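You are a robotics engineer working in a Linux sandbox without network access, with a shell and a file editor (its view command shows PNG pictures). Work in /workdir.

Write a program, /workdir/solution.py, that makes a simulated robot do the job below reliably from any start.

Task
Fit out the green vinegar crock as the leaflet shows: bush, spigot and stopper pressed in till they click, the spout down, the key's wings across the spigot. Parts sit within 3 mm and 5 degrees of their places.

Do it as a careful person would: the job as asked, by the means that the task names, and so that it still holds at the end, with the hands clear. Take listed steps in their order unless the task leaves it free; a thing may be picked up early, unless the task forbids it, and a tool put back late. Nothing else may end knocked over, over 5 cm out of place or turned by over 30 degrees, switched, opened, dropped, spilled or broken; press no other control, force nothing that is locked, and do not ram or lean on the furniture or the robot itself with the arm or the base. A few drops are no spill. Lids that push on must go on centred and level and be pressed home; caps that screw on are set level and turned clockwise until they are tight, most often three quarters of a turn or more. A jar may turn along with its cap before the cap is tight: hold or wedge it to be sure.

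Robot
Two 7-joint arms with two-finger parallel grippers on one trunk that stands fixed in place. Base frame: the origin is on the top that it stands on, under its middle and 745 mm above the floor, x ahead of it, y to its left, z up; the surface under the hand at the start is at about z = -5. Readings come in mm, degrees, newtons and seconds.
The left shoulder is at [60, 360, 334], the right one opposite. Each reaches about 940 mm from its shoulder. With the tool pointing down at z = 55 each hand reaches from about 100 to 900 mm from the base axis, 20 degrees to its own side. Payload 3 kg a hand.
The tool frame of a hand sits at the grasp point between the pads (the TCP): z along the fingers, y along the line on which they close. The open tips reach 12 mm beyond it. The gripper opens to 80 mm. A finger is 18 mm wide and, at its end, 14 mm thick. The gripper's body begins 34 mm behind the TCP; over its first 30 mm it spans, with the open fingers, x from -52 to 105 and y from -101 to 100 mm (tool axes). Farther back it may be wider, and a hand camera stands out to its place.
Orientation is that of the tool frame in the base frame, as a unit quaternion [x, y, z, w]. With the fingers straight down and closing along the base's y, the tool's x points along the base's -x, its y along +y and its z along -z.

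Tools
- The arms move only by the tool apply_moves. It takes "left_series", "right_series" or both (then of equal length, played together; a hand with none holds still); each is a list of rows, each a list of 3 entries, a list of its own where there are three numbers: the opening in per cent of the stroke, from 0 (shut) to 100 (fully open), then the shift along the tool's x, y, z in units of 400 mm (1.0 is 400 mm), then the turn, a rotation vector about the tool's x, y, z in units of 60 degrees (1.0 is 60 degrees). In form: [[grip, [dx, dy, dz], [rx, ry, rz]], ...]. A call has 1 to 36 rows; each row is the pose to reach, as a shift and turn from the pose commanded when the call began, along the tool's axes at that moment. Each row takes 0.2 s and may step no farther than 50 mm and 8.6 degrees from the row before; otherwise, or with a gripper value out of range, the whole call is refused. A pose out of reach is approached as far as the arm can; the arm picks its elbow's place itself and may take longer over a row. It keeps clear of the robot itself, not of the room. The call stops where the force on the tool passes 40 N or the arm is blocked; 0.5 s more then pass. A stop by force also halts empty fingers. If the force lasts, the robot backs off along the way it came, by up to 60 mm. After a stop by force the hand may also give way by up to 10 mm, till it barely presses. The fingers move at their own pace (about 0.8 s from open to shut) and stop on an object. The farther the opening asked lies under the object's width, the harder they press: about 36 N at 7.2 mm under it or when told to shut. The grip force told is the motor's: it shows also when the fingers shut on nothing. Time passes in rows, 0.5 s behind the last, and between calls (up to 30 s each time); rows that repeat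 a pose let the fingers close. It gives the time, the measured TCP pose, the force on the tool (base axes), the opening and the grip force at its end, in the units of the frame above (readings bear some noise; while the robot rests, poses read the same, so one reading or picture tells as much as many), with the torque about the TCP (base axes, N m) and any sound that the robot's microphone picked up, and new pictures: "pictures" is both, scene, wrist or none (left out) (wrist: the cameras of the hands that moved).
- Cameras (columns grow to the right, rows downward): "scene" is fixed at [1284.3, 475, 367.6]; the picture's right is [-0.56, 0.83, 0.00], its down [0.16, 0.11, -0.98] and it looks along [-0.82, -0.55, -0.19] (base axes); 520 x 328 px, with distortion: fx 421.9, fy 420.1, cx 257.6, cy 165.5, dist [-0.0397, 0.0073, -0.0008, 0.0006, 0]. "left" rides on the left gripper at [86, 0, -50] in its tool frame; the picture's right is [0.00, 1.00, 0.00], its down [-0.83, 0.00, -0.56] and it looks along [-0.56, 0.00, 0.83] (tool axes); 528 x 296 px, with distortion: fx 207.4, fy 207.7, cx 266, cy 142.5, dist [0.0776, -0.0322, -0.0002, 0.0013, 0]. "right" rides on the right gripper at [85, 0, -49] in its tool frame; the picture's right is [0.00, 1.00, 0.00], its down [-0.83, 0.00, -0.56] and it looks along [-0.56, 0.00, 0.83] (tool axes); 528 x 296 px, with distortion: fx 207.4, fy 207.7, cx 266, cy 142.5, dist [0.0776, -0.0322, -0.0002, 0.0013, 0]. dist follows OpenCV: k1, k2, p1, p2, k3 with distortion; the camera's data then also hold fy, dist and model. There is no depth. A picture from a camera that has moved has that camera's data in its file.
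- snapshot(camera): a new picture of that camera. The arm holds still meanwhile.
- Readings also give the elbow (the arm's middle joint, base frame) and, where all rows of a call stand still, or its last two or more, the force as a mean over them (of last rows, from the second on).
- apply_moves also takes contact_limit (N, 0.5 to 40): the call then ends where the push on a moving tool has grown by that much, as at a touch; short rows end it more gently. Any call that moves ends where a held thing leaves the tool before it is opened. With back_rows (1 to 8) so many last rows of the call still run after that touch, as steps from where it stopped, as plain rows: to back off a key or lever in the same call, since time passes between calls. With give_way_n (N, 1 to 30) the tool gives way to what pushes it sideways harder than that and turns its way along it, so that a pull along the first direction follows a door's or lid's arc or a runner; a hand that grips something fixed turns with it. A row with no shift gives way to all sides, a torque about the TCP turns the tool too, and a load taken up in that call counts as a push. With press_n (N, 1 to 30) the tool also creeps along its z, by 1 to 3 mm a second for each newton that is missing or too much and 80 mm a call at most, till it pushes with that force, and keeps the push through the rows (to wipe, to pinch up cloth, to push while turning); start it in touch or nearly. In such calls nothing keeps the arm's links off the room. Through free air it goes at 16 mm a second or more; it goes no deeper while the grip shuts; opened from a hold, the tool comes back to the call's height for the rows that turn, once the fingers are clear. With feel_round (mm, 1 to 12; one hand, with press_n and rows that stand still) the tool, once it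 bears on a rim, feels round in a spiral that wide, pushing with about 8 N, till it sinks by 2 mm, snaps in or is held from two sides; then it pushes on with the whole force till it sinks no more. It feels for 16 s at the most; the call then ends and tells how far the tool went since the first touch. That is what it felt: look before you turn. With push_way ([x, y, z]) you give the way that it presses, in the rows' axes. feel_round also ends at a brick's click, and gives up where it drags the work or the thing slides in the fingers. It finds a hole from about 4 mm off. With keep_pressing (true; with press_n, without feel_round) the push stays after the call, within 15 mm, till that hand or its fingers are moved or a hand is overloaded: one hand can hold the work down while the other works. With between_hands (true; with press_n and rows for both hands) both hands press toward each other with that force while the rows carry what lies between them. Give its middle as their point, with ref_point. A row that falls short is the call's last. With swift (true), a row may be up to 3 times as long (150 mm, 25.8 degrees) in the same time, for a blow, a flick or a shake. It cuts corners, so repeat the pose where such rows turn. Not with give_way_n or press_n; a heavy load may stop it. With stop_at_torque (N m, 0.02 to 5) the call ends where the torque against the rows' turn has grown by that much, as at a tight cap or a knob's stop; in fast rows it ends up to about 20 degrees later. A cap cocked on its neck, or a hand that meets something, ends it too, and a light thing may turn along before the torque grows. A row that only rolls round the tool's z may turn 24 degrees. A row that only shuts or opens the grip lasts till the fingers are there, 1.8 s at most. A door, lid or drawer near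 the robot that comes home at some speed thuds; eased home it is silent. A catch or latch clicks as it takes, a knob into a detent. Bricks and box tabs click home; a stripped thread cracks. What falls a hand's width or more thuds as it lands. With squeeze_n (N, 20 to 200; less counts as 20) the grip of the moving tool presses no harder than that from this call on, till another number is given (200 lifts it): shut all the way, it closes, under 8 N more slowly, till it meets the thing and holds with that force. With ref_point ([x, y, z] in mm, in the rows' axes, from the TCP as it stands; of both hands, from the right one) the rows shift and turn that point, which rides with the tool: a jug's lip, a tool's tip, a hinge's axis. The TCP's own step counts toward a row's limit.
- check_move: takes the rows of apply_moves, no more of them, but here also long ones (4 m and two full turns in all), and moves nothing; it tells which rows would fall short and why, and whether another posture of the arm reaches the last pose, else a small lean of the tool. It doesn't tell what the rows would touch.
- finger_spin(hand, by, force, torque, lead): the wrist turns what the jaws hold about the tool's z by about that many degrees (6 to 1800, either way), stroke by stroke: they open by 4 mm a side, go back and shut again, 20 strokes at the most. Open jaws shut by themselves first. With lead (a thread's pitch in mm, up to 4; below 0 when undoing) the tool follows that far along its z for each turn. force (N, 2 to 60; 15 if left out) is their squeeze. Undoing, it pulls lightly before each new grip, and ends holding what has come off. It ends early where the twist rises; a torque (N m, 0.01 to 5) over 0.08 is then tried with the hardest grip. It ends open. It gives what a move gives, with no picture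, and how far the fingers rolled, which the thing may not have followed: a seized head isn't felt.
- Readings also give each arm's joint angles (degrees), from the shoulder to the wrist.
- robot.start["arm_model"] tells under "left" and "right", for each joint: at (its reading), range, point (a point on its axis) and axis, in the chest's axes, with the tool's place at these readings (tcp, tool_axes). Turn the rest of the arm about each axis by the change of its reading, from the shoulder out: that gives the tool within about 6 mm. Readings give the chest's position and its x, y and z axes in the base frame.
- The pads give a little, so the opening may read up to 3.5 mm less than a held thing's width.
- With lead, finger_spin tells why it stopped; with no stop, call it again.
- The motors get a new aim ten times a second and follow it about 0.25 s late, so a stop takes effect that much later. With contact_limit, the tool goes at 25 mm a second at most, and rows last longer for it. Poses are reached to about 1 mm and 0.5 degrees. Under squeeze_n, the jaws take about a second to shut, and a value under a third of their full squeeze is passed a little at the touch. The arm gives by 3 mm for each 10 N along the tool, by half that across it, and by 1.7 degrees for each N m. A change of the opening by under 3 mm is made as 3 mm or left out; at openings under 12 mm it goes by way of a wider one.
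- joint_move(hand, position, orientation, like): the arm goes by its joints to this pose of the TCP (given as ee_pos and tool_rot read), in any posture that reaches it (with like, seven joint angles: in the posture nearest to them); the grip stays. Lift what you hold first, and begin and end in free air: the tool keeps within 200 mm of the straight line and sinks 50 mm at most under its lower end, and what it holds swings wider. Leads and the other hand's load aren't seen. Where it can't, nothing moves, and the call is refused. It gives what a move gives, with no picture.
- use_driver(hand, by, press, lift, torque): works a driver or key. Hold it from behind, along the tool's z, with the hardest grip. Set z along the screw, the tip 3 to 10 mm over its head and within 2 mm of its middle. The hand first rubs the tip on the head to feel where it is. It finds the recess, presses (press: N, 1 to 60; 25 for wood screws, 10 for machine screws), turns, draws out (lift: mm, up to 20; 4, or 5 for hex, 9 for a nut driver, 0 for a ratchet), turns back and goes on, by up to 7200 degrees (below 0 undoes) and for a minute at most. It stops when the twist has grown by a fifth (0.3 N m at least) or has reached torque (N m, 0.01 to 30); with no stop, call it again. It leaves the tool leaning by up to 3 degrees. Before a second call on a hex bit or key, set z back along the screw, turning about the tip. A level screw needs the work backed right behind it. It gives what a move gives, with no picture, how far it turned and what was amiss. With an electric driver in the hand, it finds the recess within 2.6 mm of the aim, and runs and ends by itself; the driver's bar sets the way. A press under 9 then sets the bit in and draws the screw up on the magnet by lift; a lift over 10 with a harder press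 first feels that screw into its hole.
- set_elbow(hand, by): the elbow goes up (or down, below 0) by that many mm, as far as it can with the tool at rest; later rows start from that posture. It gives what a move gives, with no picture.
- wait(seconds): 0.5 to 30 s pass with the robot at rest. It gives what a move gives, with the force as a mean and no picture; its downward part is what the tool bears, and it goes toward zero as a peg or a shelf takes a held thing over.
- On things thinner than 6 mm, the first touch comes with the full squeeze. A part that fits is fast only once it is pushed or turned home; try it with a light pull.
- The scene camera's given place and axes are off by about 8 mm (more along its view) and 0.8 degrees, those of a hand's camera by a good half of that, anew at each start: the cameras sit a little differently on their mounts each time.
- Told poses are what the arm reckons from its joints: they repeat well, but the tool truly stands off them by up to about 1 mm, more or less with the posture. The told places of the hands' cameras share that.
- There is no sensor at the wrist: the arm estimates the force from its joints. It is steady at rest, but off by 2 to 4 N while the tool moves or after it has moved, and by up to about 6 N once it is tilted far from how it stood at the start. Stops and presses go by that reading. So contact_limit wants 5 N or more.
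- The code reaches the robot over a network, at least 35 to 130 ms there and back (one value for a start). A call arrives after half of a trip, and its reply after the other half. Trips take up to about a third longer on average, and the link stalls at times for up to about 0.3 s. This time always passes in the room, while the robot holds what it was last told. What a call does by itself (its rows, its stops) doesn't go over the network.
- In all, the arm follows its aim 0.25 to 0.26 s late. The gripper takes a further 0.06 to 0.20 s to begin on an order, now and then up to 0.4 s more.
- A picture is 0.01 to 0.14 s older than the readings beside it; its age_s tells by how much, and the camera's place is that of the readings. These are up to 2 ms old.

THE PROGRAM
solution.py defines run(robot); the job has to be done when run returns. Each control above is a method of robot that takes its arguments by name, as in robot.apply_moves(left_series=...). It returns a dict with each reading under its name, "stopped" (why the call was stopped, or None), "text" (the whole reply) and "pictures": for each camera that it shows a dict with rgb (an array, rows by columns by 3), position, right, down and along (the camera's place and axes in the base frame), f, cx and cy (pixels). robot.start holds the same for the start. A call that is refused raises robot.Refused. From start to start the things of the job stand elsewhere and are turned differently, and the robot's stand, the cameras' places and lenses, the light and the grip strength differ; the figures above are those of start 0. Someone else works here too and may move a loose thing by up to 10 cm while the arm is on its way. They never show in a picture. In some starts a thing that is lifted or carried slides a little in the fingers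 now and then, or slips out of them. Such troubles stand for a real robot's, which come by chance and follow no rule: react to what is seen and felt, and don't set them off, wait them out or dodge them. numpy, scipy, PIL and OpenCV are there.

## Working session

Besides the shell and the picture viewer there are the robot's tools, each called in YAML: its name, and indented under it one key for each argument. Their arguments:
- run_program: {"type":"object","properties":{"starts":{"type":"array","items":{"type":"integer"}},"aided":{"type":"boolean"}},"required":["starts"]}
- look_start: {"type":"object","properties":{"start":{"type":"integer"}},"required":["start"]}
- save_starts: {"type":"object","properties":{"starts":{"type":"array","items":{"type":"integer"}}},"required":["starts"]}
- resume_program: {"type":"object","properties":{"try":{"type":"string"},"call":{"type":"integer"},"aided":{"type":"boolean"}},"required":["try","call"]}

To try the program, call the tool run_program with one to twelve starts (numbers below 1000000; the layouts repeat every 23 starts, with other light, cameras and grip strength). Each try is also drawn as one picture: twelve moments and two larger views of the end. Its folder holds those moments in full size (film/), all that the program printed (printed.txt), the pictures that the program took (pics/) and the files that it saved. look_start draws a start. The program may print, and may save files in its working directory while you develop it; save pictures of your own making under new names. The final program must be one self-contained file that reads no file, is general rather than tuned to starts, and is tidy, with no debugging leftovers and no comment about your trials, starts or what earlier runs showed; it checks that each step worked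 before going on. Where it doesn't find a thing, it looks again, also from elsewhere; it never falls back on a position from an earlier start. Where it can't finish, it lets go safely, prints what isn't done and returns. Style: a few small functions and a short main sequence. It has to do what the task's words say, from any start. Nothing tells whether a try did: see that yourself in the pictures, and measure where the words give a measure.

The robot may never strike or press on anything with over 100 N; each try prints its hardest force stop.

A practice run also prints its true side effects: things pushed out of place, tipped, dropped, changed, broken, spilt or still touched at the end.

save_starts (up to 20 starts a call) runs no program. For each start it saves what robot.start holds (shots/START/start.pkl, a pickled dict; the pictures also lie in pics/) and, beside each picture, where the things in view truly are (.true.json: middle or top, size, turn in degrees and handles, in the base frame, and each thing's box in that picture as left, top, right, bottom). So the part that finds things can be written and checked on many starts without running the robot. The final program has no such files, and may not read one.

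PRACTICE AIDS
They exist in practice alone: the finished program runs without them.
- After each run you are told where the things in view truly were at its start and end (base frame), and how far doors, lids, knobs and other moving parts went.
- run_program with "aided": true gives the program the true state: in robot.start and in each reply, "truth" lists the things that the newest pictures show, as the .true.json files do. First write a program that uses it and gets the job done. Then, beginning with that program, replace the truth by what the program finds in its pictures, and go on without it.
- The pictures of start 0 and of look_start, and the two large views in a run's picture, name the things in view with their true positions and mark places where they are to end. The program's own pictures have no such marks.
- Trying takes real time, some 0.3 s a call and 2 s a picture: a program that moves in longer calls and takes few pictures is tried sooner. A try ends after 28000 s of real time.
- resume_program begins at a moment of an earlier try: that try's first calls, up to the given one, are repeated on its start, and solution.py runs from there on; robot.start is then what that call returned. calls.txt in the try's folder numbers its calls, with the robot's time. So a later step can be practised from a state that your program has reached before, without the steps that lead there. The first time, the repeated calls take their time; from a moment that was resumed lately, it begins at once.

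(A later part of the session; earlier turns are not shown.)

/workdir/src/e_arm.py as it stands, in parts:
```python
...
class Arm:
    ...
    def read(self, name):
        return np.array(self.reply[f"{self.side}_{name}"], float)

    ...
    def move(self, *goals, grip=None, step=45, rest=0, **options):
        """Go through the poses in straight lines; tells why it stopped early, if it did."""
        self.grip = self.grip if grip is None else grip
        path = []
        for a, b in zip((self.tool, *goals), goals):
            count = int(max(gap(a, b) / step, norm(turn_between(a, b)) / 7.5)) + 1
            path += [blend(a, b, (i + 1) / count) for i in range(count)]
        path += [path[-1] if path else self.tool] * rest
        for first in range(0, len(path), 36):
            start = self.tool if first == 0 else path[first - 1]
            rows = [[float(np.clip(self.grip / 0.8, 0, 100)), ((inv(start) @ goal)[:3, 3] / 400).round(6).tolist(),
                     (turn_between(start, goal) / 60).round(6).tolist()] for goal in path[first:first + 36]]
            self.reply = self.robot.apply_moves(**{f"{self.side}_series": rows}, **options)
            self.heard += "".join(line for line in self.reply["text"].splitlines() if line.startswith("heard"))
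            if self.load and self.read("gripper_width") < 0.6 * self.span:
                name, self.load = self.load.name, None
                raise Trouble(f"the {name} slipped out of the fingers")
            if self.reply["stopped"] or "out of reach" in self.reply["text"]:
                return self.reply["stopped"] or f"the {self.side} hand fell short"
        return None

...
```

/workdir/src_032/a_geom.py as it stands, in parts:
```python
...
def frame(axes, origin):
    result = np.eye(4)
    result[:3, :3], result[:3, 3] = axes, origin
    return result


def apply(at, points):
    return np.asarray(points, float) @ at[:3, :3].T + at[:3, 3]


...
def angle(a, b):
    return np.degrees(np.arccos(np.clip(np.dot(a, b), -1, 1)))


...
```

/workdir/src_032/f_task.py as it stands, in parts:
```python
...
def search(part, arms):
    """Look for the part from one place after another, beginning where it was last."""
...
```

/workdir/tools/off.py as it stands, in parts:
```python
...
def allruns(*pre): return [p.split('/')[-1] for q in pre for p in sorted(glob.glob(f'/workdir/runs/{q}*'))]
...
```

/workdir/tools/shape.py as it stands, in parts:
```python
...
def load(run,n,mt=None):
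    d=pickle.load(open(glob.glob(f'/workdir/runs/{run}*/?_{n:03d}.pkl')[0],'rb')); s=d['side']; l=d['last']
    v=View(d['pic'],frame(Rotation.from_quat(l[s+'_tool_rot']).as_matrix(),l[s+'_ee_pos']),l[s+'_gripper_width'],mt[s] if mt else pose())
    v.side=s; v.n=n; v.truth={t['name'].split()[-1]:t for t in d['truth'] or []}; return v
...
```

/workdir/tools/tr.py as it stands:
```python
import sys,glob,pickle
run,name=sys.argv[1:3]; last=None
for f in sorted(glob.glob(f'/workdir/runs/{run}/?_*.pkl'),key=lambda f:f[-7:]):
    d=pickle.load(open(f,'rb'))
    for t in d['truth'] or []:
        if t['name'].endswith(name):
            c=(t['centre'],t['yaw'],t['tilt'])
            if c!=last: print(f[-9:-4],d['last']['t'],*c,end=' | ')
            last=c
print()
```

resume_program:
  try: "032_start42"
  call: 305
  aided: true

```text
start 42: the program ran to its end; ended at 859 s after 167 calls; force stops 0; side effects: crock funnel is still touched; picture: runs/035_start42/film.png
truly, at the start (base frame, mm): spigot key middle [671.0, 126.0, 28.0], turned -138.0 degrees; round wooden grate middle [106.0, -225.0, 32.0], turned -48.0 degrees; stoneware lid middle [681.0, 248.0, 26.0], turned 40.0 degrees; filling cup middle [199.0, -264.0, 38.0], turned 178.0 degrees; cork bush middle [338.0, -185.0, 28.0], turned 41.0 degrees; boxwood spigot middle [653.0, 79.0, 35.0], turned 41.0 degrees; knobbed stopper middle [482.0, 149.0, 24.0], turned -101.0 degrees; leaflet middle [384.0, 425.0, 126.0], turned 34.0 degrees; stoneware crock middle [411.0, 35.0, 111.0], turned 41.0 degrees; crock parts board middle [451.0, -10.0, 16.0], turned 41.0 degrees
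truly, at the end (base frame, mm): spigot key middle [502.0, -59.0, 100.0], turned -136.0 degrees; stoneware lid middle [404.0, 43.0, 227.0], turned 25.0 degrees; filling cup middle [199.0, -264.0, 241.0], turned 178.0 degrees; cork bush middle [471.0, -27.0, 86.0], turned 44.0 degrees; boxwood spigot middle [497.0, -54.0, 82.0], turned 44.0 degrees; knobbed stopper middle [483.0, 149.0, 24.0], turned -101.0 degrees; stoneware crock middle [410.0, 37.0, 111.0], turned 44.0 degrees; crock parts board middle [452.0, -10.0, 16.0], turned 41.0 degrees
truly, parts that move: brown carton left bottom flap turns from 90 (shut) to 0 (open) degrees: 0 at the start, 0 to 0 on the way, 0 at the end; brown carton front bottom flap turns from 90 (shut) to 0 (open) degrees: 0 at the start, 0 to 0 on the way, 0 at the end; brown carton back bottom flap turns from 90 (shut) to 0 (open) degrees: 0 at the start, 0 to 0 on the way, 0 at the end; brown carton right bottom flap turns from 90 (shut) to 0 (open) degrees: -0 at the start, -0 to -0 on the way, -0 at the end
cup: the left hand fell short
cup: the left hand fell short
cup: the left hand fell short
cup: the left hand fell short
Not fitted: cup, stopper
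reach:663 < travel:750 < put_down:1026 < clear_hands:1173 < run:1245 Trouble('the left hand fell short')
```

```bash
cd /workdir && awk '/===== cup/{f=1} f' runs/035_start42/log.txt | grep -v snapshot | sed -E 's/apply_moves //; s/F=[^]]*\]//; s/approached as far as the arm can//' | cut -c1-260 | head -42; grep -A12 "plan grate" runs/035_start42/log.txt | grep -v snapshot | cut -c1-170
```

```text
# ===== cup
# cost 126.49
# cost 126.49
# plan cup left 15.0 plan_grasp 4
# travel left 170 27.62 (0, 0, 0, 0, 0, 0, 0)
150 left {} t=834.5 p=[197.9, -263.0, 139.6]  w=79.9/0.1 q=[29, 39, 48, 114, -32, 32, -26] 
151 left {} t=835.5 p=[199.9, -263.9, 138.6]  w=79.9/0.1 q=[29, 39, 48, 114, -33, 31, -25] 
152 left {} t=836.7 p=[225.9, -279.5, 138.3]  w=79.9/0.2 q=[29, 42, 47, 109, -32, 34, -28] 
154 left {} t=838.2 p=[173.6, -248.7, 138.2]  w=79.9/0.0 q=[29, 36, 48, 119, -32, 28, -23] 
156 left {} t=839.3 p=[200.4, -264.2, 139.0]  w=79.9/0.2 q=[29, 39, 48, 114, -32, 31, -26] 
# track cup 0.81 0.64
# CHECK hover cup err [ 1.8  0.1 -0.1] tilt 0
157 left {} t=841.3 p=[201.3, -261.7, 98.7]  w=64.9/0.0 q=[32, 42, 43, 114, -35, 27, -24] 
# track cup 0.71 0.65
# CHECK near cup err [1.9 0.3 0.3] tilt 0
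159 left {'contact_limit': 8} t=844.8 p=[201.6, -262.4, 63.7]  w=64.9/0.0 q=[36, 46, 39, 112, -38, 24, -23] 
160 left {'squeeze_n': 60} t=846.6 p=[201.6, -262.5, 64.0]  w=41.5/37.7 q=[36, 46, 39, 112, -38, 24, -23] 
# slid 3.5 [-1.08  0.22  0.87] [ 0.53  0.72 -0.14] 0.59 0.71
162 left {} t=848.8 p=[201.2, -262.1, 113.8]  w=41.5/37.8 q=[30, 42, 46, 114, -35, 29, -24] 
# travel left 7 25.02 (0, 0, 0, 0, 0, 0, 0)
163 left {} t=850.4 p=[201.6, -263.0, 267.3]  w=41.5/37.5 q=[18, 28, 62, 112, -21, 44, -31] left hand out of reach, : row 4 (row 4: the arm would meet the other arm; short by 24.0 mm and 0.0 degrees)
# TROUBLE the left hand fell short
# travel left 7 24.79 (0, 0, 0, 0, 0, 0, 0)
164 left {} t=851.5 p=[201.5, -263.1, 267.2]  w=41.5/37.3 q=[18, 28, 62, 112, -21, 44, -31] left hand out of reach, : row 1 (row 1: the arm would meet the other arm; short by 38.0 mm and 0.0 degrees)
# TROUBLE the left hand fell short
# travel left 7 24.6 (0, 0, 0, 0, 0, 0, 0)
165 left {} t=852.4 p=[201.5, -263.1, 267.2]  w=41.5/37.6 q=[18, 28, 62, 112, -21, 44, -31] left hand out of reach, : row 1 (row 1: the arm would meet the other arm; short by 38.0 mm and 0.0 degrees)
# TROUBLE the left hand fell short
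# travel left 176 26.9 (0, 0, 0, 0, 0, 0, 0)
166 left {} t=855.7 p=[201.5, -263.1, 267.2]  w=41.5/38.1 q=[18, 28, 62, 112, -21, 44, -31] left hand out of reach, : row 1 (row 1: the arm would meet the other arm; short by 41.0 mm and 0.0 degrees)
# TROUBLE the left hand fell short
# travel left 176 26.9 (0, 0, 0, 0, 0, 0, 0)
167 left {} t=859.1 p=[201.5, -263.1, 267.2]  w=41.5/37.3 q=[18, 28, 62, 112, -21, 44, -31] left hand out of reach, : row 1 (row 1: the arm would meet the other arm; short by 41.0 mm and 0.0 degrees)
# plan grate left 20.0 plan_grasp 4
# travel right 1 30 (0, 0, 0, 0, 0, 0, 0)
37 apply_moves right {} t=649.2 p=[440.6, -576.7, 429.0] F=[-0.2, -1.0, -1.0] w=79.6/0.1 q=[-32, -22, 2, 127, 1, 75, -30] 
# travel left 20 14.06 (0, -12, 0, 0, 0, 0, 0)
38 apply_moves left {} t=659.0 p=[105.4, -225.5, 126.8] F=[0.9, -0.3, -1.6] w=79.9/0.0 q=[34, 32, 46, 127, -63, 19, 40] 
39 apply_moves left {} t=660.0 p=[106.4, -224.2, 125.6] F=[1.0, -1.0, -1.5] w=79.9/0.1 q=[34, 33, 46, 127, -63, 19, 39] 
40 apply_moves left {} t=661.2 p=[136.9, -224.9, 125.8] F=[2.3, -1.0, -1.1] w=79.9/0.0 q=[30, 34, 47, 127, -61, 19, 34] 
42 apply_moves left {} t=662.7 p=[76.2, -223.6, 125.2] F=[0.4, 2.2, -1.9] w=79.9/0.0 q=[38, 32, 45, 128, -63, 18, 44] 
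44 apply_moves left {} t=663.8 p=[106.1, -224.9, 126.1] F=[1.2, 1.2, -0.9] w=79.9/0.1 q=[33, 33, 47, 127, -63, 19, 40] 
# track grate 0.89 0.53
# CHECK hover grate err [0.9 0.6 0.2] tilt 0
```

```bash
cd /workdir && grep -H "out of reach" runs/0{23,26,27,28,29,30,31,32}*/log.txt | grep -v start42 | sed -E 's/apply_moves //; s/F=[^]]*\]//; s/approached as far as the arm can//; s/runs.//; s/.log.txt//' | cut -c1-300; grep -c CAUGHT runs/032*/log.txt; for n in 27 30; do echo == $n; grep -E "^# (=====|TROUBLE|seated|plan|CAUGHT)" runs/032_start$n/log.txt | cut -c1-120; done
```

```text
026_start15:96 right {} t=342.8 p=[335.2, -305.6, 102.7]  w=79.9/0.0 q=[11, -11, 0, 174, 74, 23, -135] right hand out of reach, : row 2 (row 2: joint 4 at its end (1 is at the shoulder); short by 13.0 mm and 0.0 degrees)
032_start30:197 right {} t=415.3 p=[646.7, 172.1, 120.7]  w=79.6/0.1 q=[31, 77, 28, 29, -13, 82, -105] right hand out of reach, : row 3 (row 3: the arm is stretched; short by 20.0 mm and 0.0 degrees)
runs/032_start25/log.txt:0
runs/032_start27/log.txt:0
runs/032_start29/log.txt:0
runs/032_start30/log.txt:0
runs/032_start31/log.txt:0
runs/032_start34/log.txt:0
runs/032_start38/log.txt:0
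runs/032_start39/log.txt:0
runs/032_start40/log.txt:0
runs/032_start42/log.txt:0
== 27
# ===== bush
# plan bush right 55.0 plan_grasp 4
# plan bush right 40.0 plan_grasp 4
# seated [ 1.83 -2.34 -3.22] [ 0.7   0.25 -0.11] 0.77
# ===== spigot
# plan spigot right 60.0 plan_grasp 4
# seated [ 0.45  0.64 -2.17] [-0.5   0.26 -0.22] 0.64
# ===== key
# plan key left 35.0 plan_grasp 4
# plan key right 35.0 plan_grasp 4
# seated [-0.33 -1.27  0.06] [-0.37  0.34 -0.7 ] 0.73
# ===== grate
# plan grate left 15.0 plan_grasp 4
# seated [ 0.97 -0.34 -0.12] [ 0.88  0.37 -0.  ] 0.49
# ===== lid
# plan lid left 0.0 plan_grasp 4
# TROUBLE the lid slipped out of the fingers
# plan lid left 0.0 plan_grasp 4
# seated [0.45 0.16 0.12] [ 0.31 -0.07  0.  ] 0.59
# ===== cup
# plan cup left 5.0 plan_grasp 4
# seated [-0.2   0.42 -0.55] [-0.24 -0.2  -0.  ] 0.67
# ===== stopper
# plan stopper left 10.0 plan_grasp 4
# seated [ 0.22 -0.32  0.34] [-0.11 -0.24  0.04] 0.76
== 30
# ===== bush
# plan bush right 55.0 plan_grasp 4
# seated [ 0.38 -0.05 -0.96] [-0.06 -0.9   0.  ] 0.26
# plan bush right 40.0 plan_grasp 4
# plan bush right 50.0 plan_grasp 4
# seated [-0.6  -0.67 -1.61] [ 1.1   0.56 -0.09] 0.73
# ===== spigot
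# plan spigot right 75.0 plan_grasp 4
# seated [-0.4  -0.47 -1.1 ] [-0.15 -0.14 -0.39] 0.68
# ===== key
# plan key left 5.0 plan_grasp 4
# plan key right 30.0 plan_grasp 4
# plan key right 30.0 plan_grasp 4
# seated [0.65 0.41 1.74] [ 0.11 -0.03 -2.75] 0.67
# ===== grate
# plan grate right 15.0 plan_grasp 4
# TROUBLE the right arm cannot reach that far
# plan grate right 30.0 plan_grasp 4
# seated [-1.16  0.17 -1.73] [0.17 1.62 0.08] 0.61
# ===== lid
# plan lid left 0.0 plan_grasp 4
# seated [ 0.18  1.19 -0.12] [ 0.55  0.01 -0.18] 0.56
# ===== cup
# plan cup left 0.0 plan_grasp 4
# seated [-0.89 -0.25 -0.27] [ 0.07 -0.14 -0.  ] 0.74
# ===== stopper
# plan stopper left 0.0 plan_grasp 4
# seated [ 0.05 -0.89  0.74] [-0.15 -0.28  0.12] 0.79
```

```bash
cd /workdir && awk '/===== bush/{f=1} /===== spigot/{f=0} /===== key/{f=1} /===== grate/{f=0} f' runs/032_start30/log.txt | grep -E "^#|heard|out of reach|snapshot" | grep -vE "^# (travel|find|CHECK survey|mount|cost)" | sed -E "s/apply_moves //; s/F=[^]]*\]//; s/ snapshot.*/s/" | cut -c1-150 | tr '\n' '|' | sed 's/|#/\n#/g'
```

```text
# ===== bush|3s|5s|7s|8s|11s|13s|15s|16s
# board 1.11
# crock 1.47|20s|23s|25s
# CHECK close crock err [ 0.7 -0.4 -0.2] yaw -0.4 tilt 90 0.63|31s
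# plan bush right 55.0 plan_grasp 4|34s|36s
# track bush 0.82 0.68
# CHECK hover bush err [ 1.2 -1.3  0.3] yaw -0.4 tilt 90|39s
# track bush 0.75 0.74
# CHECK near bush err [ 1.1 -1.1  0.2] yaw -0.7 tilt 90|42s
# slid 3.5 [-0.12 -0.13  0.02] [ 0.26 -0.73  0.37] 0.66 0.78|47s
# CHECK rim crock err [-1.7  1.  -0.5] yaw -0.4 tilt 90 0.65 [-2.39  1.38 -0.26]|51s|53s
# slid 2 [ 0.31  0.16 -0.42] [0.4  0.06 0.59] 0.81 0.93
# CHECK aim crock err [1.  0.2 0.3] yaw -0.1 tilt 90 0.55 [0.23 0.6  0.57]|56s
# CHECK before bush err [ 0.9 -0.5 -0.4] yaw 0.6 tilt 91
# short 1.7
# press 22 0.8 7 [-1.8  3.   0. ]|73 right {} t=156.0 p=[494.3, 6.6, 93.3]  w=31.2/30.5 q=[-2, 32, 36, 125, 54, 32, -175] heard: snap
# press 33 15.06 9 [ 0.65  0.96 -2.5 ]|76 right {} t=159.5 p=[494.5, 6.8, 93.0]  w=31.2/31.3 q=[-2, 33, 35, 124, 53, 33, -174] heard: pop
# press 2 -1.16 5 [ 0.39  0.57 -0.1 ]
# short -0.68 heard: snapheard: pop
# press 0 -1.5 3 [ 4.8 -0.8  0. ]|86s|88s
# seated [ 0.38 -0.05 -0.96] [-0.06 -0.9   0.  ] 0.26
# CHECK nominal bush err [-92.3  37.   64.3] yaw 72.9 tilt 80
# plan bush right 40.0 plan_grasp 4|103s|105s
# track bush 0.18 0.35
# CHECK aim crock err [-0.5  0.5 -0.1] yaw -0.1 tilt 90 0.6 [-1.43  0.27 -0.43]
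# CHECK hover bush none|113s|115s
# stereo 0.75 1.64
# CHECK search bush err [ 2.  -1.1 -2.4] yaw -6.1 tilt 80
# plan bush right 50.0 plan_grasp 4|122s|124s
# track bush 0.89 0.8
# CHECK hover bush err [ 0.4 -0.5 -0.3] yaw -6.2 tilt 80|127s
# track bush 0.86 0.75
# CHECK near bush err [ 0.5 -0.5 -0.4] yaw -6.4 tilt 80|130s
# slid 3.5 [ 0.17  0.25 -0.08] [ 0.31 -1.41  0.37] 0.66 0.78|135s
# CHECK rim crock err [-1.8  1.2 -0.2] yaw -0.1 tilt 90 0.66 [-1.32  0.75 -0.12]|139s|141s
# slid 2 [0.77 0.14 1.31] [-0.27 -2.99 -0.37] 0.6 0.72
# CHECK aim crock err [ 1.1 -0.4  0.4] yaw 0.2 tilt 90 0.5 [ 1.54 -0.96  0.53]|147s
# CHECK before bush err [ 0.6 -0.4 -0.6] yaw 1.5 tilt 91
# short 5.78
# press 22 1.1 7 [-3.5  2.1  0. ]|169 right {} t=358.6 p=[493.6, 5.2, 94.4]  w=30.4/28.4 q=[0, 32, 32, 124, 56, 37, -176] heard: snap
# press 33 8.98 14 [-0.96 -1.43 -4.8 ]
# press 2 -2.17 5 [-2.26 -3.38  3.  ]
# short -2.0 heard: snap
# press 0 -1.0 3 [ 2.3 -1.3  0. ]|182s|184s
# seated [-0.6  -0.67 -1.61] [ 1.1   0.56 -0.09] 0.73
# CHECK nominal bush err [ 2.  -0.3  0.4] yaw 0.2 tilt 90
# ===== key
# plan key left 5.0 plan_grasp 4|260s|262s
# track key 0.68 0.79
# CHECK hover key err [-0.3  0.  -0.6] yaw 0.4 tilt 0|265s
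# track key 0.54 0.8
# CHECK near key err [-0.3 -0.1 -1. ] yaw 0.9 tilt 0|268s
# slid 3.5 [ 0.29  0.2  -0.37] [ 0.12 -0.3  -0.68] 0.73 0.85|273s|275s
# slid 2 [-0.94 -0.11  0.31] [-0.06  1.15  0.13] 0.77 0.89
# CHECK aim crock err [-0.4  0.1 -0.9] yaw 0.1 tilt 90 0.75 [-2.24 -0.73 -1.04]|278s
# CHECK before key err [-0.5 -0.4 -0.8] yaw -0.1 tilt 0
# short 17.51
# press 10 2.4 4 [-0.8  2.3 -0. ]
# press 10 2.4 0 [-0.8  2.3 -0. ]
# press 2 -1.8 2 [ 1.  1. -0.]
# short 16.71 
# plan key right 30.0 plan_grasp 4|297s|299s
# track key 0.73 0.65
# CHECK hover key err [ 0.8 -0.9 -0.3] yaw -0.8 tilt 0|302s
# track key 0.41 0.71
# CHECK near key err [ 0.8 -0.8 -0.4] yaw -0.3 tilt 0|307s
# CHECK rim crock err [-1.3  1.1 -0.5] yaw 0.1 tilt 90 0.69 [-0.86  1.05  0.41]
# press 22 1.6 6 [-4.2  3.1  0. ]
# press 20 2.5 19 [-3.5 -1.9 -0. ]
# press 2 -1.4 3 [0.8 0.5 0. ]
# short 1.9 
# press 0 -1.3 3 [ 2.2 -0.   0. ]
# plan key right 30.0 plan_grasp 4|357s|359s
# track key 0.5 0.68
# CHECK hover key err [ 0.3 -0.8  0.1] yaw -2.5 tilt 1|362s
# track key 0.35 0.78
# CHECK near key err [ 0.3 -0.7  0.1] yaw -1.4 tilt 1|367s
# CHECK rim crock err [-0.9  1.5  0.1] yaw 0.1 tilt 90 0.74 [-0.44  1.42  0.98]
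# press 22 2.2 6 [-3.5  2.5  0. ]
# press 20 0.9 8 [-4.3  0.1 -0. ]
# press 2 -2.4 3 [ 0.4  2.6 -0. ]
# short 1.16 
# press 0 -1.6 3 [ 2.1 -2.6  0. ]|395s|397s
# seated [0.65 0.41 1.74] [ 0.11 -0.03 -2.75] 0.67
# CHECK nominal key err [-0.7 -0.5 -1.9] yaw -0.9 tilt 1|
```

```bash
cd /workdir && awk '/^55 /{f=1} /^90 /{f=0} f' runs/032_start30/log.txt | sed -E "s/apply_moves //; s/ q=[^]]*\]//" | cut -c1-170; grep -l "heard.*pop" runs/*/log.txt; python3 tools/tr.py 032_start30 bush | head -20
```

```text
55 right {} t=134.3 p=[514.7, -5.6, 93.1] F=[-0.8, -1.8, -1.3] w=31.2/31.1 
56 snapshot right {'camera': 'right'} 
# CHECK before bush err [ 0.9 -0.5 -0.4] yaw 0.6 tilt 91
57 right {'contact_limit': 7} t=137.5 p=[496.7, 5.7, 92.7] F=[0.2, -1.5, -0.8] w=31.2/31.0 stopped in row 11 (right hand): the force on the tool changed by as much as was
# short 1.7
58 left {} t=138.7 p=[433.0, 115.1, 212.2] F=[-0.7, 0.9, 2.1] w=10.9/31.4 
59 left {} t=139.8 p=[433.0, 115.1, 212.2] F=[-2.3, 2.2, 7.4] w=10.9/31.4 
60 left {} t=141.0 p=[433.0, 115.1, 212.2] F=[-3.3, 2.6, 10.0] w=10.9/30.8 
61 left {} t=142.1 p=[433.1, 115.1, 212.1] F=[-4.1, 3.2, 12.3] w=10.9/31.0 
62 left {} t=143.3 p=[433.1, 115.0, 212.1] F=[-5.9, 4.6, 17.2] w=10.9/31.0 
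63 left {} t=144.4 p=[433.1, 115.0, 212.1] F=[-2.5, 1.7, 18.3] w=10.9/31.4 
64 left {} t=145.6 p=[433.1, 115.0, 212.1] F=[-3.5, 2.3, 20.8] w=10.9/30.8 
# press 22 0.8 7 [-1.8  3.   0. ]
65 right {} t=146.8 p=[496.6, 5.6, 93.1] F=[1.7, -2.4, -1.5] w=31.2/31.3 
66 right {} t=147.9 p=[496.4, 5.7, 93.0] F=[3.5, -3.5, -1.4] w=31.2/30.6 
67 right {} t=149.1 p=[496.4, 5.7, 92.9] F=[5.4, -4.8, -0.3] w=31.2/31.2 
68 right {} t=150.2 p=[496.3, 5.8, 93.2] F=[7.6, -5.6, -3.3] w=31.2/30.9 
69 right {} t=151.4 p=[496.2, 5.8, 93.1] F=[9.2, -6.9, -2.1] w=31.2/31.1 
70 right {} t=152.6 p=[496.1, 5.9, 93.2] F=[10.9, -8.5, -3.0] w=31.2/31.4 
71 right {} t=153.7 p=[496.0, 6.1, 93.4] F=[10.7, -10.2, -3.0] w=31.2/31.0 
72 right {} t=154.9 p=[495.2, 6.1, 93.5] F=[13.7, -10.2, -1.8] w=31.2/30.8 
73 right {} t=156.0 p=[494.3, 6.6, 93.3] F=[14.7, -10.9, -3.8] w=31.2/30.5 heard: snap
# press 33 15.06 9 [ 0.65  0.96 -2.5 ]
74 right {} t=157.2 p=[494.3, 6.6, 93.2] F=[11.1, -9.1, -2.3] w=31.2/31.2 
75 right {} t=158.3 p=[494.4, 6.7, 93.1] F=[4.4, -7.9, -0.7] w=31.2/30.9 
76 right {} t=159.5 p=[494.5, 6.8, 93.0] F=[2.8, -6.3, -0.3] w=31.2/31.3 heard: pop
77 right {} t=160.7 p=[494.5, 6.7, 93.1] F=[3.8, -4.4, -2.9] w=31.2/30.8 
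78 right {} t=161.8 p=[494.7, 7.0, 93.1] F=[2.2, -3.0, -1.4] w=31.2/30.5 
# press 2 -1.16 5 [ 0.39  0.57 -0.1 ]
# short -0.68 heard: snapheard: pop
79 left {} t=163.0 p=[433.0, 115.1, 212.0] F=[-1.7, 1.2, 12.9] w=10.9/31.1 
80 left {} t=164.1 p=[433.0, 115.1, 212.0] F=[0.9, -0.5, 5.5] w=10.9/31.3 
81 left {} t=165.3 p=[433.0, 115.1, 212.0] F=[3.1, -1.5, 1.1] w=10.9/30.8 
# press 0 -1.5 3 [ 4.8 -0.8  0. ]
82 right {} t=166.9 p=[493.5, 7.8, 92.0] F=[-0.3, -3.1, -0.7] w=47.2/0.0 
83 right {} t=168.8 p=[503.3, 1.4, 142.2] F=[-0.9, 0.2, -1.6] w=47.2/0.2 
84 right {} t=170.2 p=[503.4, 1.5, 142.3] F=[-0.8, 0.1, -1.5] w=80.0/0.1 
85 right {} t=171.3 p=[489.5, -20.1, 127.5] F=[-1.0, -0.5, -0.3] w=80.0/0.1 
86 snapshot right {'camera': 'right'} 
87 right {} t=172.8 p=[517.4, 23.3, 157.4] F=[-1.0, -1.1, -2.0] w=80.0/0.1 
88 snapshot right {'camera': 'right'} 
89 right {} t=173.8 p=[503.7, 1.2, 142.4] F=[0.2, -1.7, -1.1] w=80.0/0.1 
# seated [ 0.38 -0.05 -0.96] [-0.06 -0.9   0.  ] 0.26
# CHECK nominal bush err [-92.3  37.   64.3] yaw 72.9 tilt 80
# travel right 2 24.97 (0, 0, 0, 0, 0, 0, 0)
runs/032_start30/log.txt
runs/032_start42/log.txt
l_003 3.5 [394.0, -166.0, 33.0] 56.0 90 | r_042 109.7 [394.0, -167.0, 33.0] 55.0 90 | l_047 121.4 [506.0, 0.0, 126.0] 55.0 91 | r_051 128.6 [491.0, -22.0, 111.0] 55.0 91 | r_053 130.0 [521.0, 22.0, 141.0] 55.0 91 | r_056 134.3 [502.0, 4.0, 92.0] 55.0 91 | r_086 171.3 [576.0, -21.0, 27.0] -17.0 80 | r_130 302.3 [577.0, -21.0, 27.0] -16.0 80 | l_135 315.6 [505.0, 2.0, 125.0] 46.0 93 | r_139 322.7 [491.0, -20.0, 110.0] 47.0 93 | r_141 324.1 [520.0, 24.0, 140.0] 46.0 93 | r_147 331.8 [503.0, 3.0, 92.0] 55.0 91 | r_182 374.2 [482.0, 16.0, 91.0] 56.0 90 | r_212 442.6 [481.0, 16.0, 91.0] 55.0 90 | 
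```

```bash
cd /workdir && grep -B14 -A22 "heard.*pop" runs/032_start42/log.txt | sed -E "s/apply_moves //; s/ q=[^]]*\]//" | cut -c1-150; grep -h "^# seated\|^# =====" runs/032_start42/log.txt
```

```text
78 right {} t=171.7 p=[478.5, -41.1, 87.1] F=[13.9, -22.4, -0.3] w=30.9/37.9 heard: snap
# press 33 5.28 13 [-4.3  -3.78  0.8 ]
79 right {} t=172.9 p=[478.5, -41.1, 87.1] F=[13.1, -17.9, -0.5] w=30.9/38.4 
80 right {} t=174.1 p=[478.5, -41.1, 87.1] F=[9.3, -13.8, 0.6] w=30.9/37.7 
81 right {} t=175.3 p=[478.5, -41.1, 87.1] F=[6.5, -7.0, 0.2] w=30.9/38.0 
82 right {} t=176.5 p=[478.5, -41.1, 87.0] F=[2.7, -3.2, 0.9] w=30.9/38.5 
83 right {} t=177.7 p=[478.5, -41.1, 87.0] F=[2.7, -3.2, 1.2] w=30.9/37.8 
84 right {} t=178.8 p=[478.5, -41.1, 87.0] F=[0.8, -1.1, 1.4] w=30.9/38.2 
# press 2 -1.07 6 [-1.13 -0.99  2.5 ]
# short -2.85 heard: snap
85 left {} t=180.0 p=[423.5, 94.9, 207.6] F=[-1.7, -0.1, 12.2] w=10.9/37.8 
86 left {} t=181.2 p=[423.5, 94.9, 207.6] F=[1.3, -2.3, 4.4] w=10.9/38.2 
87 left {} t=182.4 p=[423.4, 94.9, 207.6] F=[3.2, -3.8, 1.6] w=10.9/38.1 
# press 0 -1.8 3 [ 3.  -1.3  0. ]
88 right {} t=184.4 p=[478.7, -41.2, 87.0] F=[-0.1, 2.3, -1.5] w=47.3/0.1 heard: pop
89 right {} t=186.4 p=[485.4, -49.8, 136.8] F=[-0.4, 2.3, -3.0] w=47.3/0.0 
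90 right {} t=187.8 p=[485.4, -49.6, 135.8] F=[-0.4, 2.0, -2.6] w=79.9/0.0 
91 right {} t=188.9 p=[465.9, -66.5, 151.2] F=[0.6, 3.0, -1.9] w=79.9/0.0 
92 snapshot right {'camera': 'right'} 
93 right {} t=190.4 p=[505.1, -32.7, 121.0] F=[-1.3, 2.4, -1.8] w=79.9/0.1 
94 snapshot right {'camera': 'right'} 
95 right {} t=191.5 p=[485.2, -49.1, 135.9] F=[0.9, 3.2, -2.0] w=79.9/0.2 
# seated [1.06 0.62 0.91] [-1.85  3.51  0.  ] 0.63
# CHECK nominal bush err [ 0.3  0.  -0.1] yaw -2.7 tilt 95
# travel right 2 24.66 (0, 0, 0, 0, 0, 0, 0)
96 right {} t=197.0 p=[439.6, -577.3, 428.5] F=[-0.3, -0.4, -0.6] w=79.9/0.1 
97 right {} t=198.0 p=[440.3, -575.3, 430.0] F=[-0.7, -0.9, -0.2] w=79.9/0.1 
98 joint_move right {'hand': 'right', 'position': [439.83, -576.02, 430.0], 'like': [-34.25, -22.31, 3.99, 127.4, 1.56, 74.85, -30.98], 'orientation':
99 left {} t=201.3 p=[423.3, 95.2, 207.6] F=[0.8, -1.4, -0.2] w=26.9/0.0 
100 left {} t=203.1 p=[422.3, 95.4, 257.1] F=[0.6, -0.2, -2.8] w=26.9/0.1 
101 left {} t=204.7 p=[422.3, 95.4, 256.9] F=[0.6, -0.2, -2.7] w=79.6/0.1 
# ===== spigot
# cost 190.78
# cost 190.78
# plan spigot right 65.0 plan_grasp 4
# travel left 1 30 (0, 0, 0, 0, 0, 0, 0)
102 left {} t=221.5 p=[438.3, 575.6, 430.9] F=[1.4, -0.1, -1.6] w=79.6/0.1 
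# ===== bush
# seated [1.06 0.62 0.91] [-1.85  3.51  0.  ] 0.63
# ===== spigot
# seated [-1.17  1.65 -3.3 ] [0.27 0.37 3.22] 0.29
# seated [-2.48  3.81 -5.36] [-1.26  1.54  2.35] 0.42
# ===== key
# seated [-0.43 -0.48  0.59] [-0.03 -0.12 -1.4 ] 0.66
# ===== grate
```

```bash
cd /workdir && awk '/===== spigot/{f=1} /===== key/{f=0} f' runs/032_start42/log.txt | awk '/CHECK aim/{g=1} g' | grep -v snapshot | sed -E "s/apply_moves //; s/ q=[^]]*\]//; s/ t=[0-9.]+//; s/ \{\}//" | cut -c1-130 | head -150
```

```text
# CHECK aim crock err [ 2.9 -2.3 -3.1] yaw -1.0 tilt 90 0.75 [ 1.62  0.74 -2.02]
127 right p=[522.3, -90.9, 85.1] F=[-1.7, 0.3, -0.2] w=24.8/37.5 
# CHECK before spigot err [-0.4 -0.2  0.8] yaw 0.2 tilt 90
129 right {'contact_limit': 7} p=[501.5, -67.0, 85.8] F=[2.3, -3.7, -1.8] w=24.8/37.3 
# short -0.65
130 left p=[445.3, 79.0, 207.2] F=[-3.7, 6.3, 7.0] w=11.2/37.9 
131 left p=[445.3, 79.0, 207.1] F=[-3.1, 6.2, 9.1] w=11.2/37.7 
132 left p=[445.3, 79.0, 207.1] F=[-0.8, 6.1, 10.5] w=11.2/38.0 
133 left p=[445.3, 79.0, 207.1] F=[-2.4, 7.4, 15.4] w=11.2/38.1 
134 left p=[445.3, 79.0, 207.1] F=[-3.4, 7.8, 18.0] w=11.2/37.7 
135 left p=[445.3, 79.0, 207.0] F=[0.2, 4.4, 18.9] w=11.6/38.0 
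136 left p=[445.3, 79.0, 207.0] F=[-0.6, 5.1, 21.2] w=11.6/37.9 
# press 22 1.8 7 [-2.8  1.6  0. ]
137 right p=[501.3, -66.9, 86.0] F=[3.5, -4.9, -1.1] w=24.8/37.3 
138 right p=[501.1, -66.9, 86.0] F=[5.2, -6.5, -1.5] w=24.8/38.1 
139 right p=[501.0, -66.8, 86.1] F=[7.3, -8.7, -1.7] w=24.8/37.9 
140 right p=[500.9, -66.7, 86.5] F=[9.0, -10.7, -2.1] w=24.8/38.2 
141 right p=[501.0, -66.4, 86.7] F=[9.3, -12.4, -2.0] w=24.8/38.4 
142 right p=[500.1, -65.7, 86.6] F=[9.6, -14.7, -1.7] w=24.8/37.9 heard: snap
# press 33 14.27 6 [-0.99 -0.87 -1.5 ]
143 right p=[500.4, -65.8, 86.2] F=[6.8, -11.6, -0.1] w=24.8/38.0 
144 right p=[500.4, -66.1, 86.2] F=[3.4, -5.1, -1.1] w=24.8/38.2 
145 right p=[500.5, -65.9, 86.2] F=[1.8, -4.9, -0.4] w=24.8/38.2 
146 right p=[500.4, -66.1, 86.1] F=[1.3, -3.2, -0.3] w=24.8/37.8 
147 right p=[500.6, -66.3, 85.9] F=[-0.3, -1.1, 0.1] w=24.8/37.6 
# press 2 0.02 5 [0.1  0.09 0.3 ]
# short -1.78 heard: snap
148 left p=[445.3, 78.9, 206.7] F=[0.9, 3.4, 14.6] w=11.6/37.7 
149 left p=[445.3, 78.9, 206.7] F=[3.2, 2.0, 7.2] w=11.2/38.5 
150 left p=[445.4, 79.1, 206.6] F=[3.9, 1.9, 4.9] w=11.2/38.6 
151 left p=[444.7, 79.4, 206.7] F=[3.0, 1.5, 2.9] w=11.2/37.8 
# press 0 -1.9 4 [ 0.8 -2.   0. ]
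152 right p=[500.8, -66.2, 84.7] F=[-0.6, -0.3, -1.6] w=40.8/0.1 
153 right p=[507.8, -74.9, 134.7] F=[0.2, 0.2, -2.4] w=40.8/0.0 
154 right p=[507.9, -75.0, 134.8] F=[0.4, 0.2, -2.3] w=79.9/0.0 
155 right p=[485.6, -94.6, 135.0] F=[1.2, 0.8, -1.4] w=79.9/0.0 
157 right p=[530.2, -55.4, 134.5] F=[-1.1, -0.9, -1.5] w=79.9/0.1 
159 right p=[508.1, -74.7, 134.5] F=[1.0, 1.0, -3.1] w=79.9/0.1 
# seated [-1.17  1.65 -3.3 ] [0.27 0.37 3.22] 0.29
# CHECK nominal spigot err [ 0.2 -1.9  1.5] yaw -1.0 tilt 96
# travel right 1 30 (0, 0, 0, 0, 0, 0, 0)
160 right p=[438.6, -574.7, 432.3] F=[0.7, 0.3, -1.2] w=79.9/0.1 
161 right p=[439.4, -576.4, 429.7] F=[0.1, 0.3, -0.4] w=79.9/0.0 
162 left p=[444.3, 79.6, 206.7] F=[1.8, -0.3, 0.2] w=27.2/0.0 
163 left p=[443.8, 79.0, 256.0] F=[2.8, 0.8, -2.1] w=27.2/0.0 
164 left p=[443.8, 79.0, 256.3] F=[2.7, 0.9, -2.7] w=79.6/0.1 
165 left p=[443.8, 79.0, 256.3] F=[2.9, 0.7, -2.7] w=79.6/0.0 
166 left p=[443.0, 79.2, 306.2] F=[0.8, 0.6, -0.8] w=79.6/0.0 
167 left p=[443.1, 79.2, 306.0] F=[0.5, 0.6, -0.8] w=79.6/0.1 
# travel left 1 30 (0, 0, 0, 0, 0, 0, 0)
168 left p=[439.4, 576.1, 429.3] F=[1.5, -2.1, -1.2] w=79.6/0.0 
# cost 166.51
# plan spigot right 50.0 plan_grasp 4
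# travel right 1 30 (0, 0, 0, 0, 0, 0, 0)
169 right p=[502.1, -65.6, 161.7] F=[-0.6, -0.1, -3.4] w=79.9/0.1 
170 right p=[500.8, -66.1, 161.2] F=[-0.7, 0.4, -3.1] w=79.9/0.0 
171 right p=[478.2, -86.8, 160.5] F=[1.3, 2.5, -3.0] w=79.9/0.0 
173 right p=[523.3, -45.8, 161.2] F=[-0.6, 1.3, -1.8] w=79.9/0.1 
175 right p=[500.8, -66.8, 161.5] F=[1.0, 1.9, -1.8] w=79.9/0.1 
# track spigot 0.75 0.44
# CHECK hover spigot err [-0.5  0.3 -1.5] yaw 0.3 tilt 96
176 right p=[502.3, -64.1, 115.7] F=[-0.7, 0.3, -1.1] w=49.0/0.0 
# track spigot 0.58 0.55
# CHECK near spigot err [-0.  -0.5 -1.3] yaw 0.4 tilt 96
178 right {'contact_limit': 8} p=[502.0, -64.4, 80.8] F=[-1.2, 0.6, -1.2] w=49.0/0.1 
179 right {'squeeze_n': 60} p=[502.0, -64.4, 80.9] F=[-1.2, 0.4, -1.1] w=24.8/37.6 
# travel left 1 30 (0, 0, 0, 0, 0, 0, 0)
180 left p=[463.1, 146.6, 270.7] F=[0.5, 1.0, -1.7] w=39.4/0.0 
181 left p=[426.6, 92.9, 248.5] F=[0.5, 0.6, -0.9] w=39.4/0.0 
182 left p=[425.3, 91.8, 250.3] F=[0.9, 0.4, -0.7] w=39.4/0.1 
# CHECK rim crock err [ 0.1  0.4 -0.5] yaw -2.0 tilt 90 0.73 [-3.83  2.73  2.57]
184 left {'contact_limit': 8} p=[423.5, 94.5, 205.9] F=[0.4, 0.7, -0.9] w=39.4/0.1 
185 left {'squeeze_n': 60} p=[423.4, 94.6, 206.0] F=[-0.1, 2.0, -0.5] w=11.6/38.2 
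186 left p=[423.4, 94.6, 206.0] F=[-0.5, 2.2, 1.4] w=11.6/38.1 
187 left p=[423.4, 94.6, 206.0] F=[-1.9, 3.7, 6.4] w=11.6/37.9 
188 left p=[423.4, 94.6, 206.0] F=[-3.0, 3.9, 9.4] w=11.6/37.7 
189 left p=[423.4, 94.6, 206.0] F=[-3.9, 7.5, 12.3] w=11.6/38.5 
190 left p=[423.4, 94.5, 205.9] F=[-5.5, 5.8, 16.4] w=11.6/38.0 
191 left p=[423.4, 94.5, 205.9] F=[-2.9, 6.1, 17.7] w=11.6/37.9 
192 left p=[423.4, 94.5, 205.9] F=[-3.4, 3.5, 19.5] w=11.6/37.7 
# press 22 2.0 7 [-3.3  1.5  0. ]
193 right p=[502.1, -64.4, 81.0] F=[-0.8, 0.5, -1.2] w=24.8/38.3 
194 right p=[501.8, -63.6, 81.4] F=[0.9, -1.6, -1.5] w=24.8/37.8 
195 right p=[501.5, -63.4, 81.6] F=[2.8, -3.6, -1.4] w=24.8/37.4 
196 right p=[501.7, -63.1, 81.8] F=[3.3, -5.8, -1.3] w=24.8/38.0 
197 right p=[501.4, -63.1, 81.8] F=[5.5, -8.1, -1.4] w=24.8/37.8 
198 right p=[501.4, -62.9, 81.6] F=[5.7, -10.1, -1.2] w=24.8/38.0 
199 right p=[501.1, -62.9, 81.8] F=[7.3, -9.9, -1.3] w=24.8/37.2 
200 right p=[501.0, -62.8, 82.1] F=[9.3, -11.6, -1.3] w=24.8/37.9 
201 right p=[500.8, -62.6, 82.4] F=[11.1, -13.1, -1.3] w=24.8/37.6 
202 right p=[500.6, -62.5, 82.9] F=[13.0, -14.5, -2.8] w=24.8/37.7 
203 right p=[500.0, -61.2, 85.3] F=[9.3, -15.8, 4.4] w=24.8/38.0 heard: snap
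# press 33 13.89 11 [-2.04 -1.78  5.5 ]
204 right p=[500.0, -61.3, 85.2] F=[6.5, -9.3, 5.1] w=24.8/37.9 
205 right p=[499.9, -61.2, 85.4] F=[5.7, -7.2, 3.2] w=24.8/37.7 
206 right p=[500.0, -61.2, 85.3] F=[2.1, -3.5, 3.8] w=24.8/38.2 
207 right p=[499.9, -61.3, 85.3] F=[2.6, -0.9, 3.8] w=24.8/38.2 
# press 2 -1.47 4 [1.52 1.32 4.9 ]
# short -4.9 heard: snap
208 left p=[423.3, 94.7, 205.7] F=[-1.5, 2.6, 11.8] w=11.6/38.2 
209 left p=[423.3, 94.7, 205.7] F=[1.0, 0.6, 4.6] w=11.6/37.9 
210 left p=[423.3, 94.8, 205.7] F=[2.2, -0.1, 2.4] w=11.6/38.2 
211 left p=[423.2, 94.8, 205.7] F=[2.7, -0.6, -0.1] w=11.6/37.8 
# press 0 -0.4 4 [ 2.8 -2.6  0. ]
212 right p=[499.8, -61.3, 85.6] F=[-1.4, 0.5, -1.5] w=40.8/0.0 
213 right p=[505.5, -69.1, 132.5] F=[-0.7, -0.2, -2.7] w=40.8/0.0 
214 right p=[506.0, -69.0, 132.7] F=[-0.8, -0.1, -2.6] w=79.9/0.1 
215 right p=[483.7, -89.2, 132.2] F=[1.8, 0.9, -2.5] w=79.9/0.1 
217 right p=[528.4, -48.4, 132.8] F=[-1.0, 0.2, -2.1] w=79.9/0.2 
219 right p=[505.8, -68.5, 132.9] F=[0.7, 1.3, -1.9] w=79.9/0.1 
# seated [-2.48  3.81 -5.36] [-1.26  1.54  2.35] 0.42
# CHECK nominal spigot err [-0.8 -6.9 -2.5] yaw -3.0 tilt 90
# travel right 1 30 (0, 0, 0, 0, 0, 0, 0)
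220 right p=[443.4, -576.5, 430.0] F=[-0.1, 0.9, -1.0] w=79.9/0.0 
221 right p=[440.2, -576.4, 429.9] F=[0.3, 0.1, -1.0] w=79.9/0.0 
222 left p=[421.9, 95.2, 204.7] F=[0.6, 1.0, -1.9] w=27.2/0.1 
223 left p=[421.9, 95.5, 255.1] F=[0.9, 0.6, -2.9] w=27.2/0.0 
224 left p=[422.0, 95.5, 254.9] F=[1.0, 0.5, -2.9] w=79.9/0.1 
```

```bash
cd /workdir && grep -ho "heard: .*" runs/0[23]*/log.txt | grep -v "heard.*heard" | sed -E 's/\|.*//' | sort | uniq -c; cat > /tmp/l5.py <<'E'
exec(open('/workdir/tools/off.py').read())
for run in allruns('021','022','023','026','032'):
    L=open(f'runs/{run}/log.txt').read().split('\n'); n=None; part=None
    for i,l in enumerate(L):
        if l.startswith('# ====='): part=l.split()[-1]
        if part!='bush': continue
        if re.match(r'\d+ snapshot',l): last=int(l.split()[0])
        if 'CHECK before bush' in l: n=last
        if 'heard: snap' in l and l[0]!='#' and n:
            d=pickle.load(open(glob.glob(f'runs/{run}/?_{n:03d}.pkl')[0],'rb')); s=d['side']; la=d['last']
            T=frame(Rotation.from_quat(la[s+'_tool_rot']).as_matrix(),la[s+'_ee_pos'])
            tr={t['name'].split()[-1]:t for t in d['truth']}; b=tr['bush']; a=np.radians(b['yaw']-90); ax=np.array([np.cos(a),np.sin(a),0])
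            tips=apply(T,[(9,0,12),(-9,0,12)]); clear=((tips-b['centre'])@ax).min()-1
            F=np.array(eval(re.search(r'F=(\[.*?\])',l)[1])); p=np.array(eval(re.search(r'p=(\[.*?\])',l)[1]))
            cr=tr.get('crock'); face=None
            if cr: face=((tips-T[:3,3]+p-cr['centre'])@ax).min()-(97-8.5)
            print(run,'lean',round(angle(-T[:3,2],ax)),'tip clear of flange foot',round(clear,1),'tip to face at snap',None if face is None else round(face,1),'F',round(F@ax,1),'POP' if any('pop' in x for x in L[i:i+20]) else '')
E
OMP_NUM_THREADS=1 python3 /tmp/l5.py
```

```text
      2 heard: pop
    130 heard: snap
      2 heard: snap 
      1 heard: thud
      1 heard: thud, thud
021_start0 lean 40 tip clear of flange foot -0.4 tip to face at snap 0.5 F 13.1 
021_start5 lean 60 tip clear of flange foot 0.8 tip to face at snap 1.7 F 14.9 
022_start10 lean 45 tip clear of flange foot 0.7 tip to face at snap 1.4 F 11.0 
022_start12 lean 40 tip clear of flange foot 0.4 tip to face at snap -0.1 F 18.7 
022_start2 lean 40 tip clear of flange foot -0.3 tip to face at snap 0.2 F 21.3 
022_start4 lean 40 tip clear of flange foot -0.9 tip to face at snap -0.6 F 11.8 
022_start5 lean 60 tip clear of flange foot 1.5 tip to face at snap 2.3 F 13.0 
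022_start6 lean 40 tip clear of flange foot 0.6 tip to face at snap 0.5 F 19.0 
022_start9 lean 65 tip clear of flange foot 3.9 tip to face at snap -0.4 F 19.0 
023_start0 lean 40 tip clear of flange foot 0.5 tip to face at snap 0.7 F 10.6 
023_start1 lean 40 tip clear of flange foot -0.3 tip to face at snap 0.5 F 17.6 
023_start10 lean 45 tip clear of flange foot 0.7 tip to face at snap 0.3 F 9.6 
023_start12 lean 40 tip clear of flange foot 0.1 tip to face at snap -2.4 F 25.8 
023_start5 lean 59 tip clear of flange foot 1.9 tip to face at snap 1.7 F 11.1 
023_start9 lean 65 tip clear of flange foot 2.6 tip to face at snap 2.5 F 17.6 
026_start13 lean 60 tip clear of flange foot 1.4 tip to face at snap 1.1 F 17.3 
026_start14 lean 39 tip clear of flange foot 1.5 tip to face at snap 1.7 F 13.2 
032_start25 lean 55 tip clear of flange foot 1.6 tip to face at snap 0.5 F 21.8 
032_start27 lean 55 tip clear of flange foot -0.2 tip to face at snap -2.7 F 1.1 
032_start29 lean 60 tip clear of flange foot 0.0 tip to face at snap 1.0 F 14.4 
032_start30 lean 55 tip clear of flange foot 0.6 tip to face at snap -0.2 F 18.3 POP
032_start30 lean 52 tip clear of flange foot 1.1 tip to face at snap -0.2 F 22.3 
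032_start31 lean 54 tip clear of flange foot 0.3 tip to face at snap 0.4 F 14.2 
032_start34 lean 35 tip clear of flange foot 1.2 tip to face at snap -1.9 F 17.5 
032_start38 lean 55 tip clear of flange foot 0.6 tip to face at snap 1.1 F 13.3 
032_start39 lean 55 tip clear of flange foot 1.9 tip to face at snap 0.8 F 14.4 
032_start40 lean 45 tip clear of flange foot -0.1 tip to face at snap 0.6 F -2.4 
032_start42 lean 56 tip clear of flange foot 1.9 tip to face at snap -1.0 F 25.9 POP
```

```bash
cd /workdir && grep -H -B3 "slipped\|left the tool\|left the" runs/0*/log.txt | grep -v snapshot | sed -E "s/apply_moves //; s/ q=[^]]*\]//; s/ \{\}//; s/runs.//; s/.log.txt//; s/ F=[^]]*\]//" | cut -c1-230 | tail -40; cat runs/0*/log.txt | grep -c "squeeze_n"; grep -H "^# slid" runs/0[23]*/log.txt | python3 -c "
import sys,re,numpy as np
n=0
for l in sys.stdin:
    m=re.findall(r'\[([^\]]*)\]',l)
    if len(m)<2: continue
    a,b=[np.array(x.split(),float) for x in m[:2]]; n+=1
    if np.linalg.norm(a)>2.5 or np.linalg.norm(b)>4: print(l.strip()[5:])
print(n)"
```

```text
023_start0-269 right {'squeeze_n': 60} t=502.8 p=[307.0, -331.8, 48.4] w=16.0/36.1 
023_start0-# held closed [-0.58  0.11  0.33] 0.46
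023_start0:271 right t=504.6 p=[306.4, -331.9, 99.1] w=0.0/28.2 stopped in row 5 (right hand): the held thing left the tool; the commanded pose is now the measured one
023_start0:# TROUBLE the grate slipped out of the fingers
--
023_start12-# held closed [ 2.72 -0.01 -0.27] 0.61
023_start12-115 left t=212.6 p=[607.7, 131.0, 86.8] w=24.9/28.0 
023_start12-# travel left 2 25.13 (0, 0, 0, 0, 0, 0, 0)
023_start12:116 left t=214.3 p=[612.2, 84.0, 108.4] w=0.0/20.2 stopped in row 4 (left hand): the held thing left the tool; the commanded pose is now the measured one
023_start12:# TROUBLE the spigot slipped out of the fingers
--
032_start27-# slid 3.5 [ 0.06  0.6  -0.41] [ 0.32 -0.24 -0.  ] 0.53 0.65
032_start27-395 left t=745.4 p=[684.6, 281.3, 93.8] w=34.0/39.1 
032_start27-# travel left 3 24.12 (0, 0, 0, 0, 0, 0, 0)
032_start27:396 left t=746.6 p=[676.4, 268.7, 187.1] w=0.0/32.0 stopped in row 3 (left hand): the held thing left the tool; the commanded pose is now the measured one
032_start27:# TROUBLE the lid slipped out of the fingers
321
023_start10/log.txt:# slid [-3.06  0.37  1.93] [0.01 2.1  0.06] 0.77 0.89
023_start5/log.txt:# slid [ 1.09 -0.04 -3.19] [ 0.19 -1.68 -0.06] 0.46 0.61
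023_start5/log.txt:# slid [-0.11  0.16  2.99] [ 0.07 -0.43  0.02] 0.29 0.49
023_start9/log.txt:# slid [ 6.66 -0.11 -2.24] [-0.03 -0.49 -0.05] 0.42 0.58
026_start15/log.txt:# slid 3.5 [-0.11 -0.08 -2.77] [-0.   -0.42 -0.  ] 0.5 0.76
032_start27/log.txt:# slid 2 [0.47 0.26 4.82] [ 0.08 -0.46  0.  ] 0.2 0.45
032_start27/log.txt:# slid 2 [-0.91 -0.01  4.74] [0.02 0.34 0.  ] 0.33 0.77
032_start29/log.txt:# slid 2 [-0.55 -0.11  6.16] [-0.27 -0.51 -0.  ] 0.17 0.47
032_start31/log.txt:# slid 2 [-1.76 -0.56  2.07] [-0.2  -1.41 -0.52] 0.27 0.62
032_start31/log.txt:# slid 3.5 [ 2.04 -0.44 -1.57] [ 0.   -0.64 -0.47] 0.83 0.95
032_start31/log.txt:# slid 3.5 [ 1.   -0.41 -3.5 ] [-0.11 -0.48  0.02] 0.38 0.61
032_start31/log.txt:# slid 2 [-0.12 -0.    2.18] [ 0.06 -4.69  0.09] 0.57 0.75
032_start40/log.txt:# slid 2 [-1.51 -0.21  2.1 ] [-0.04 -0.77 -0.26] 0.28 0.49
209
```

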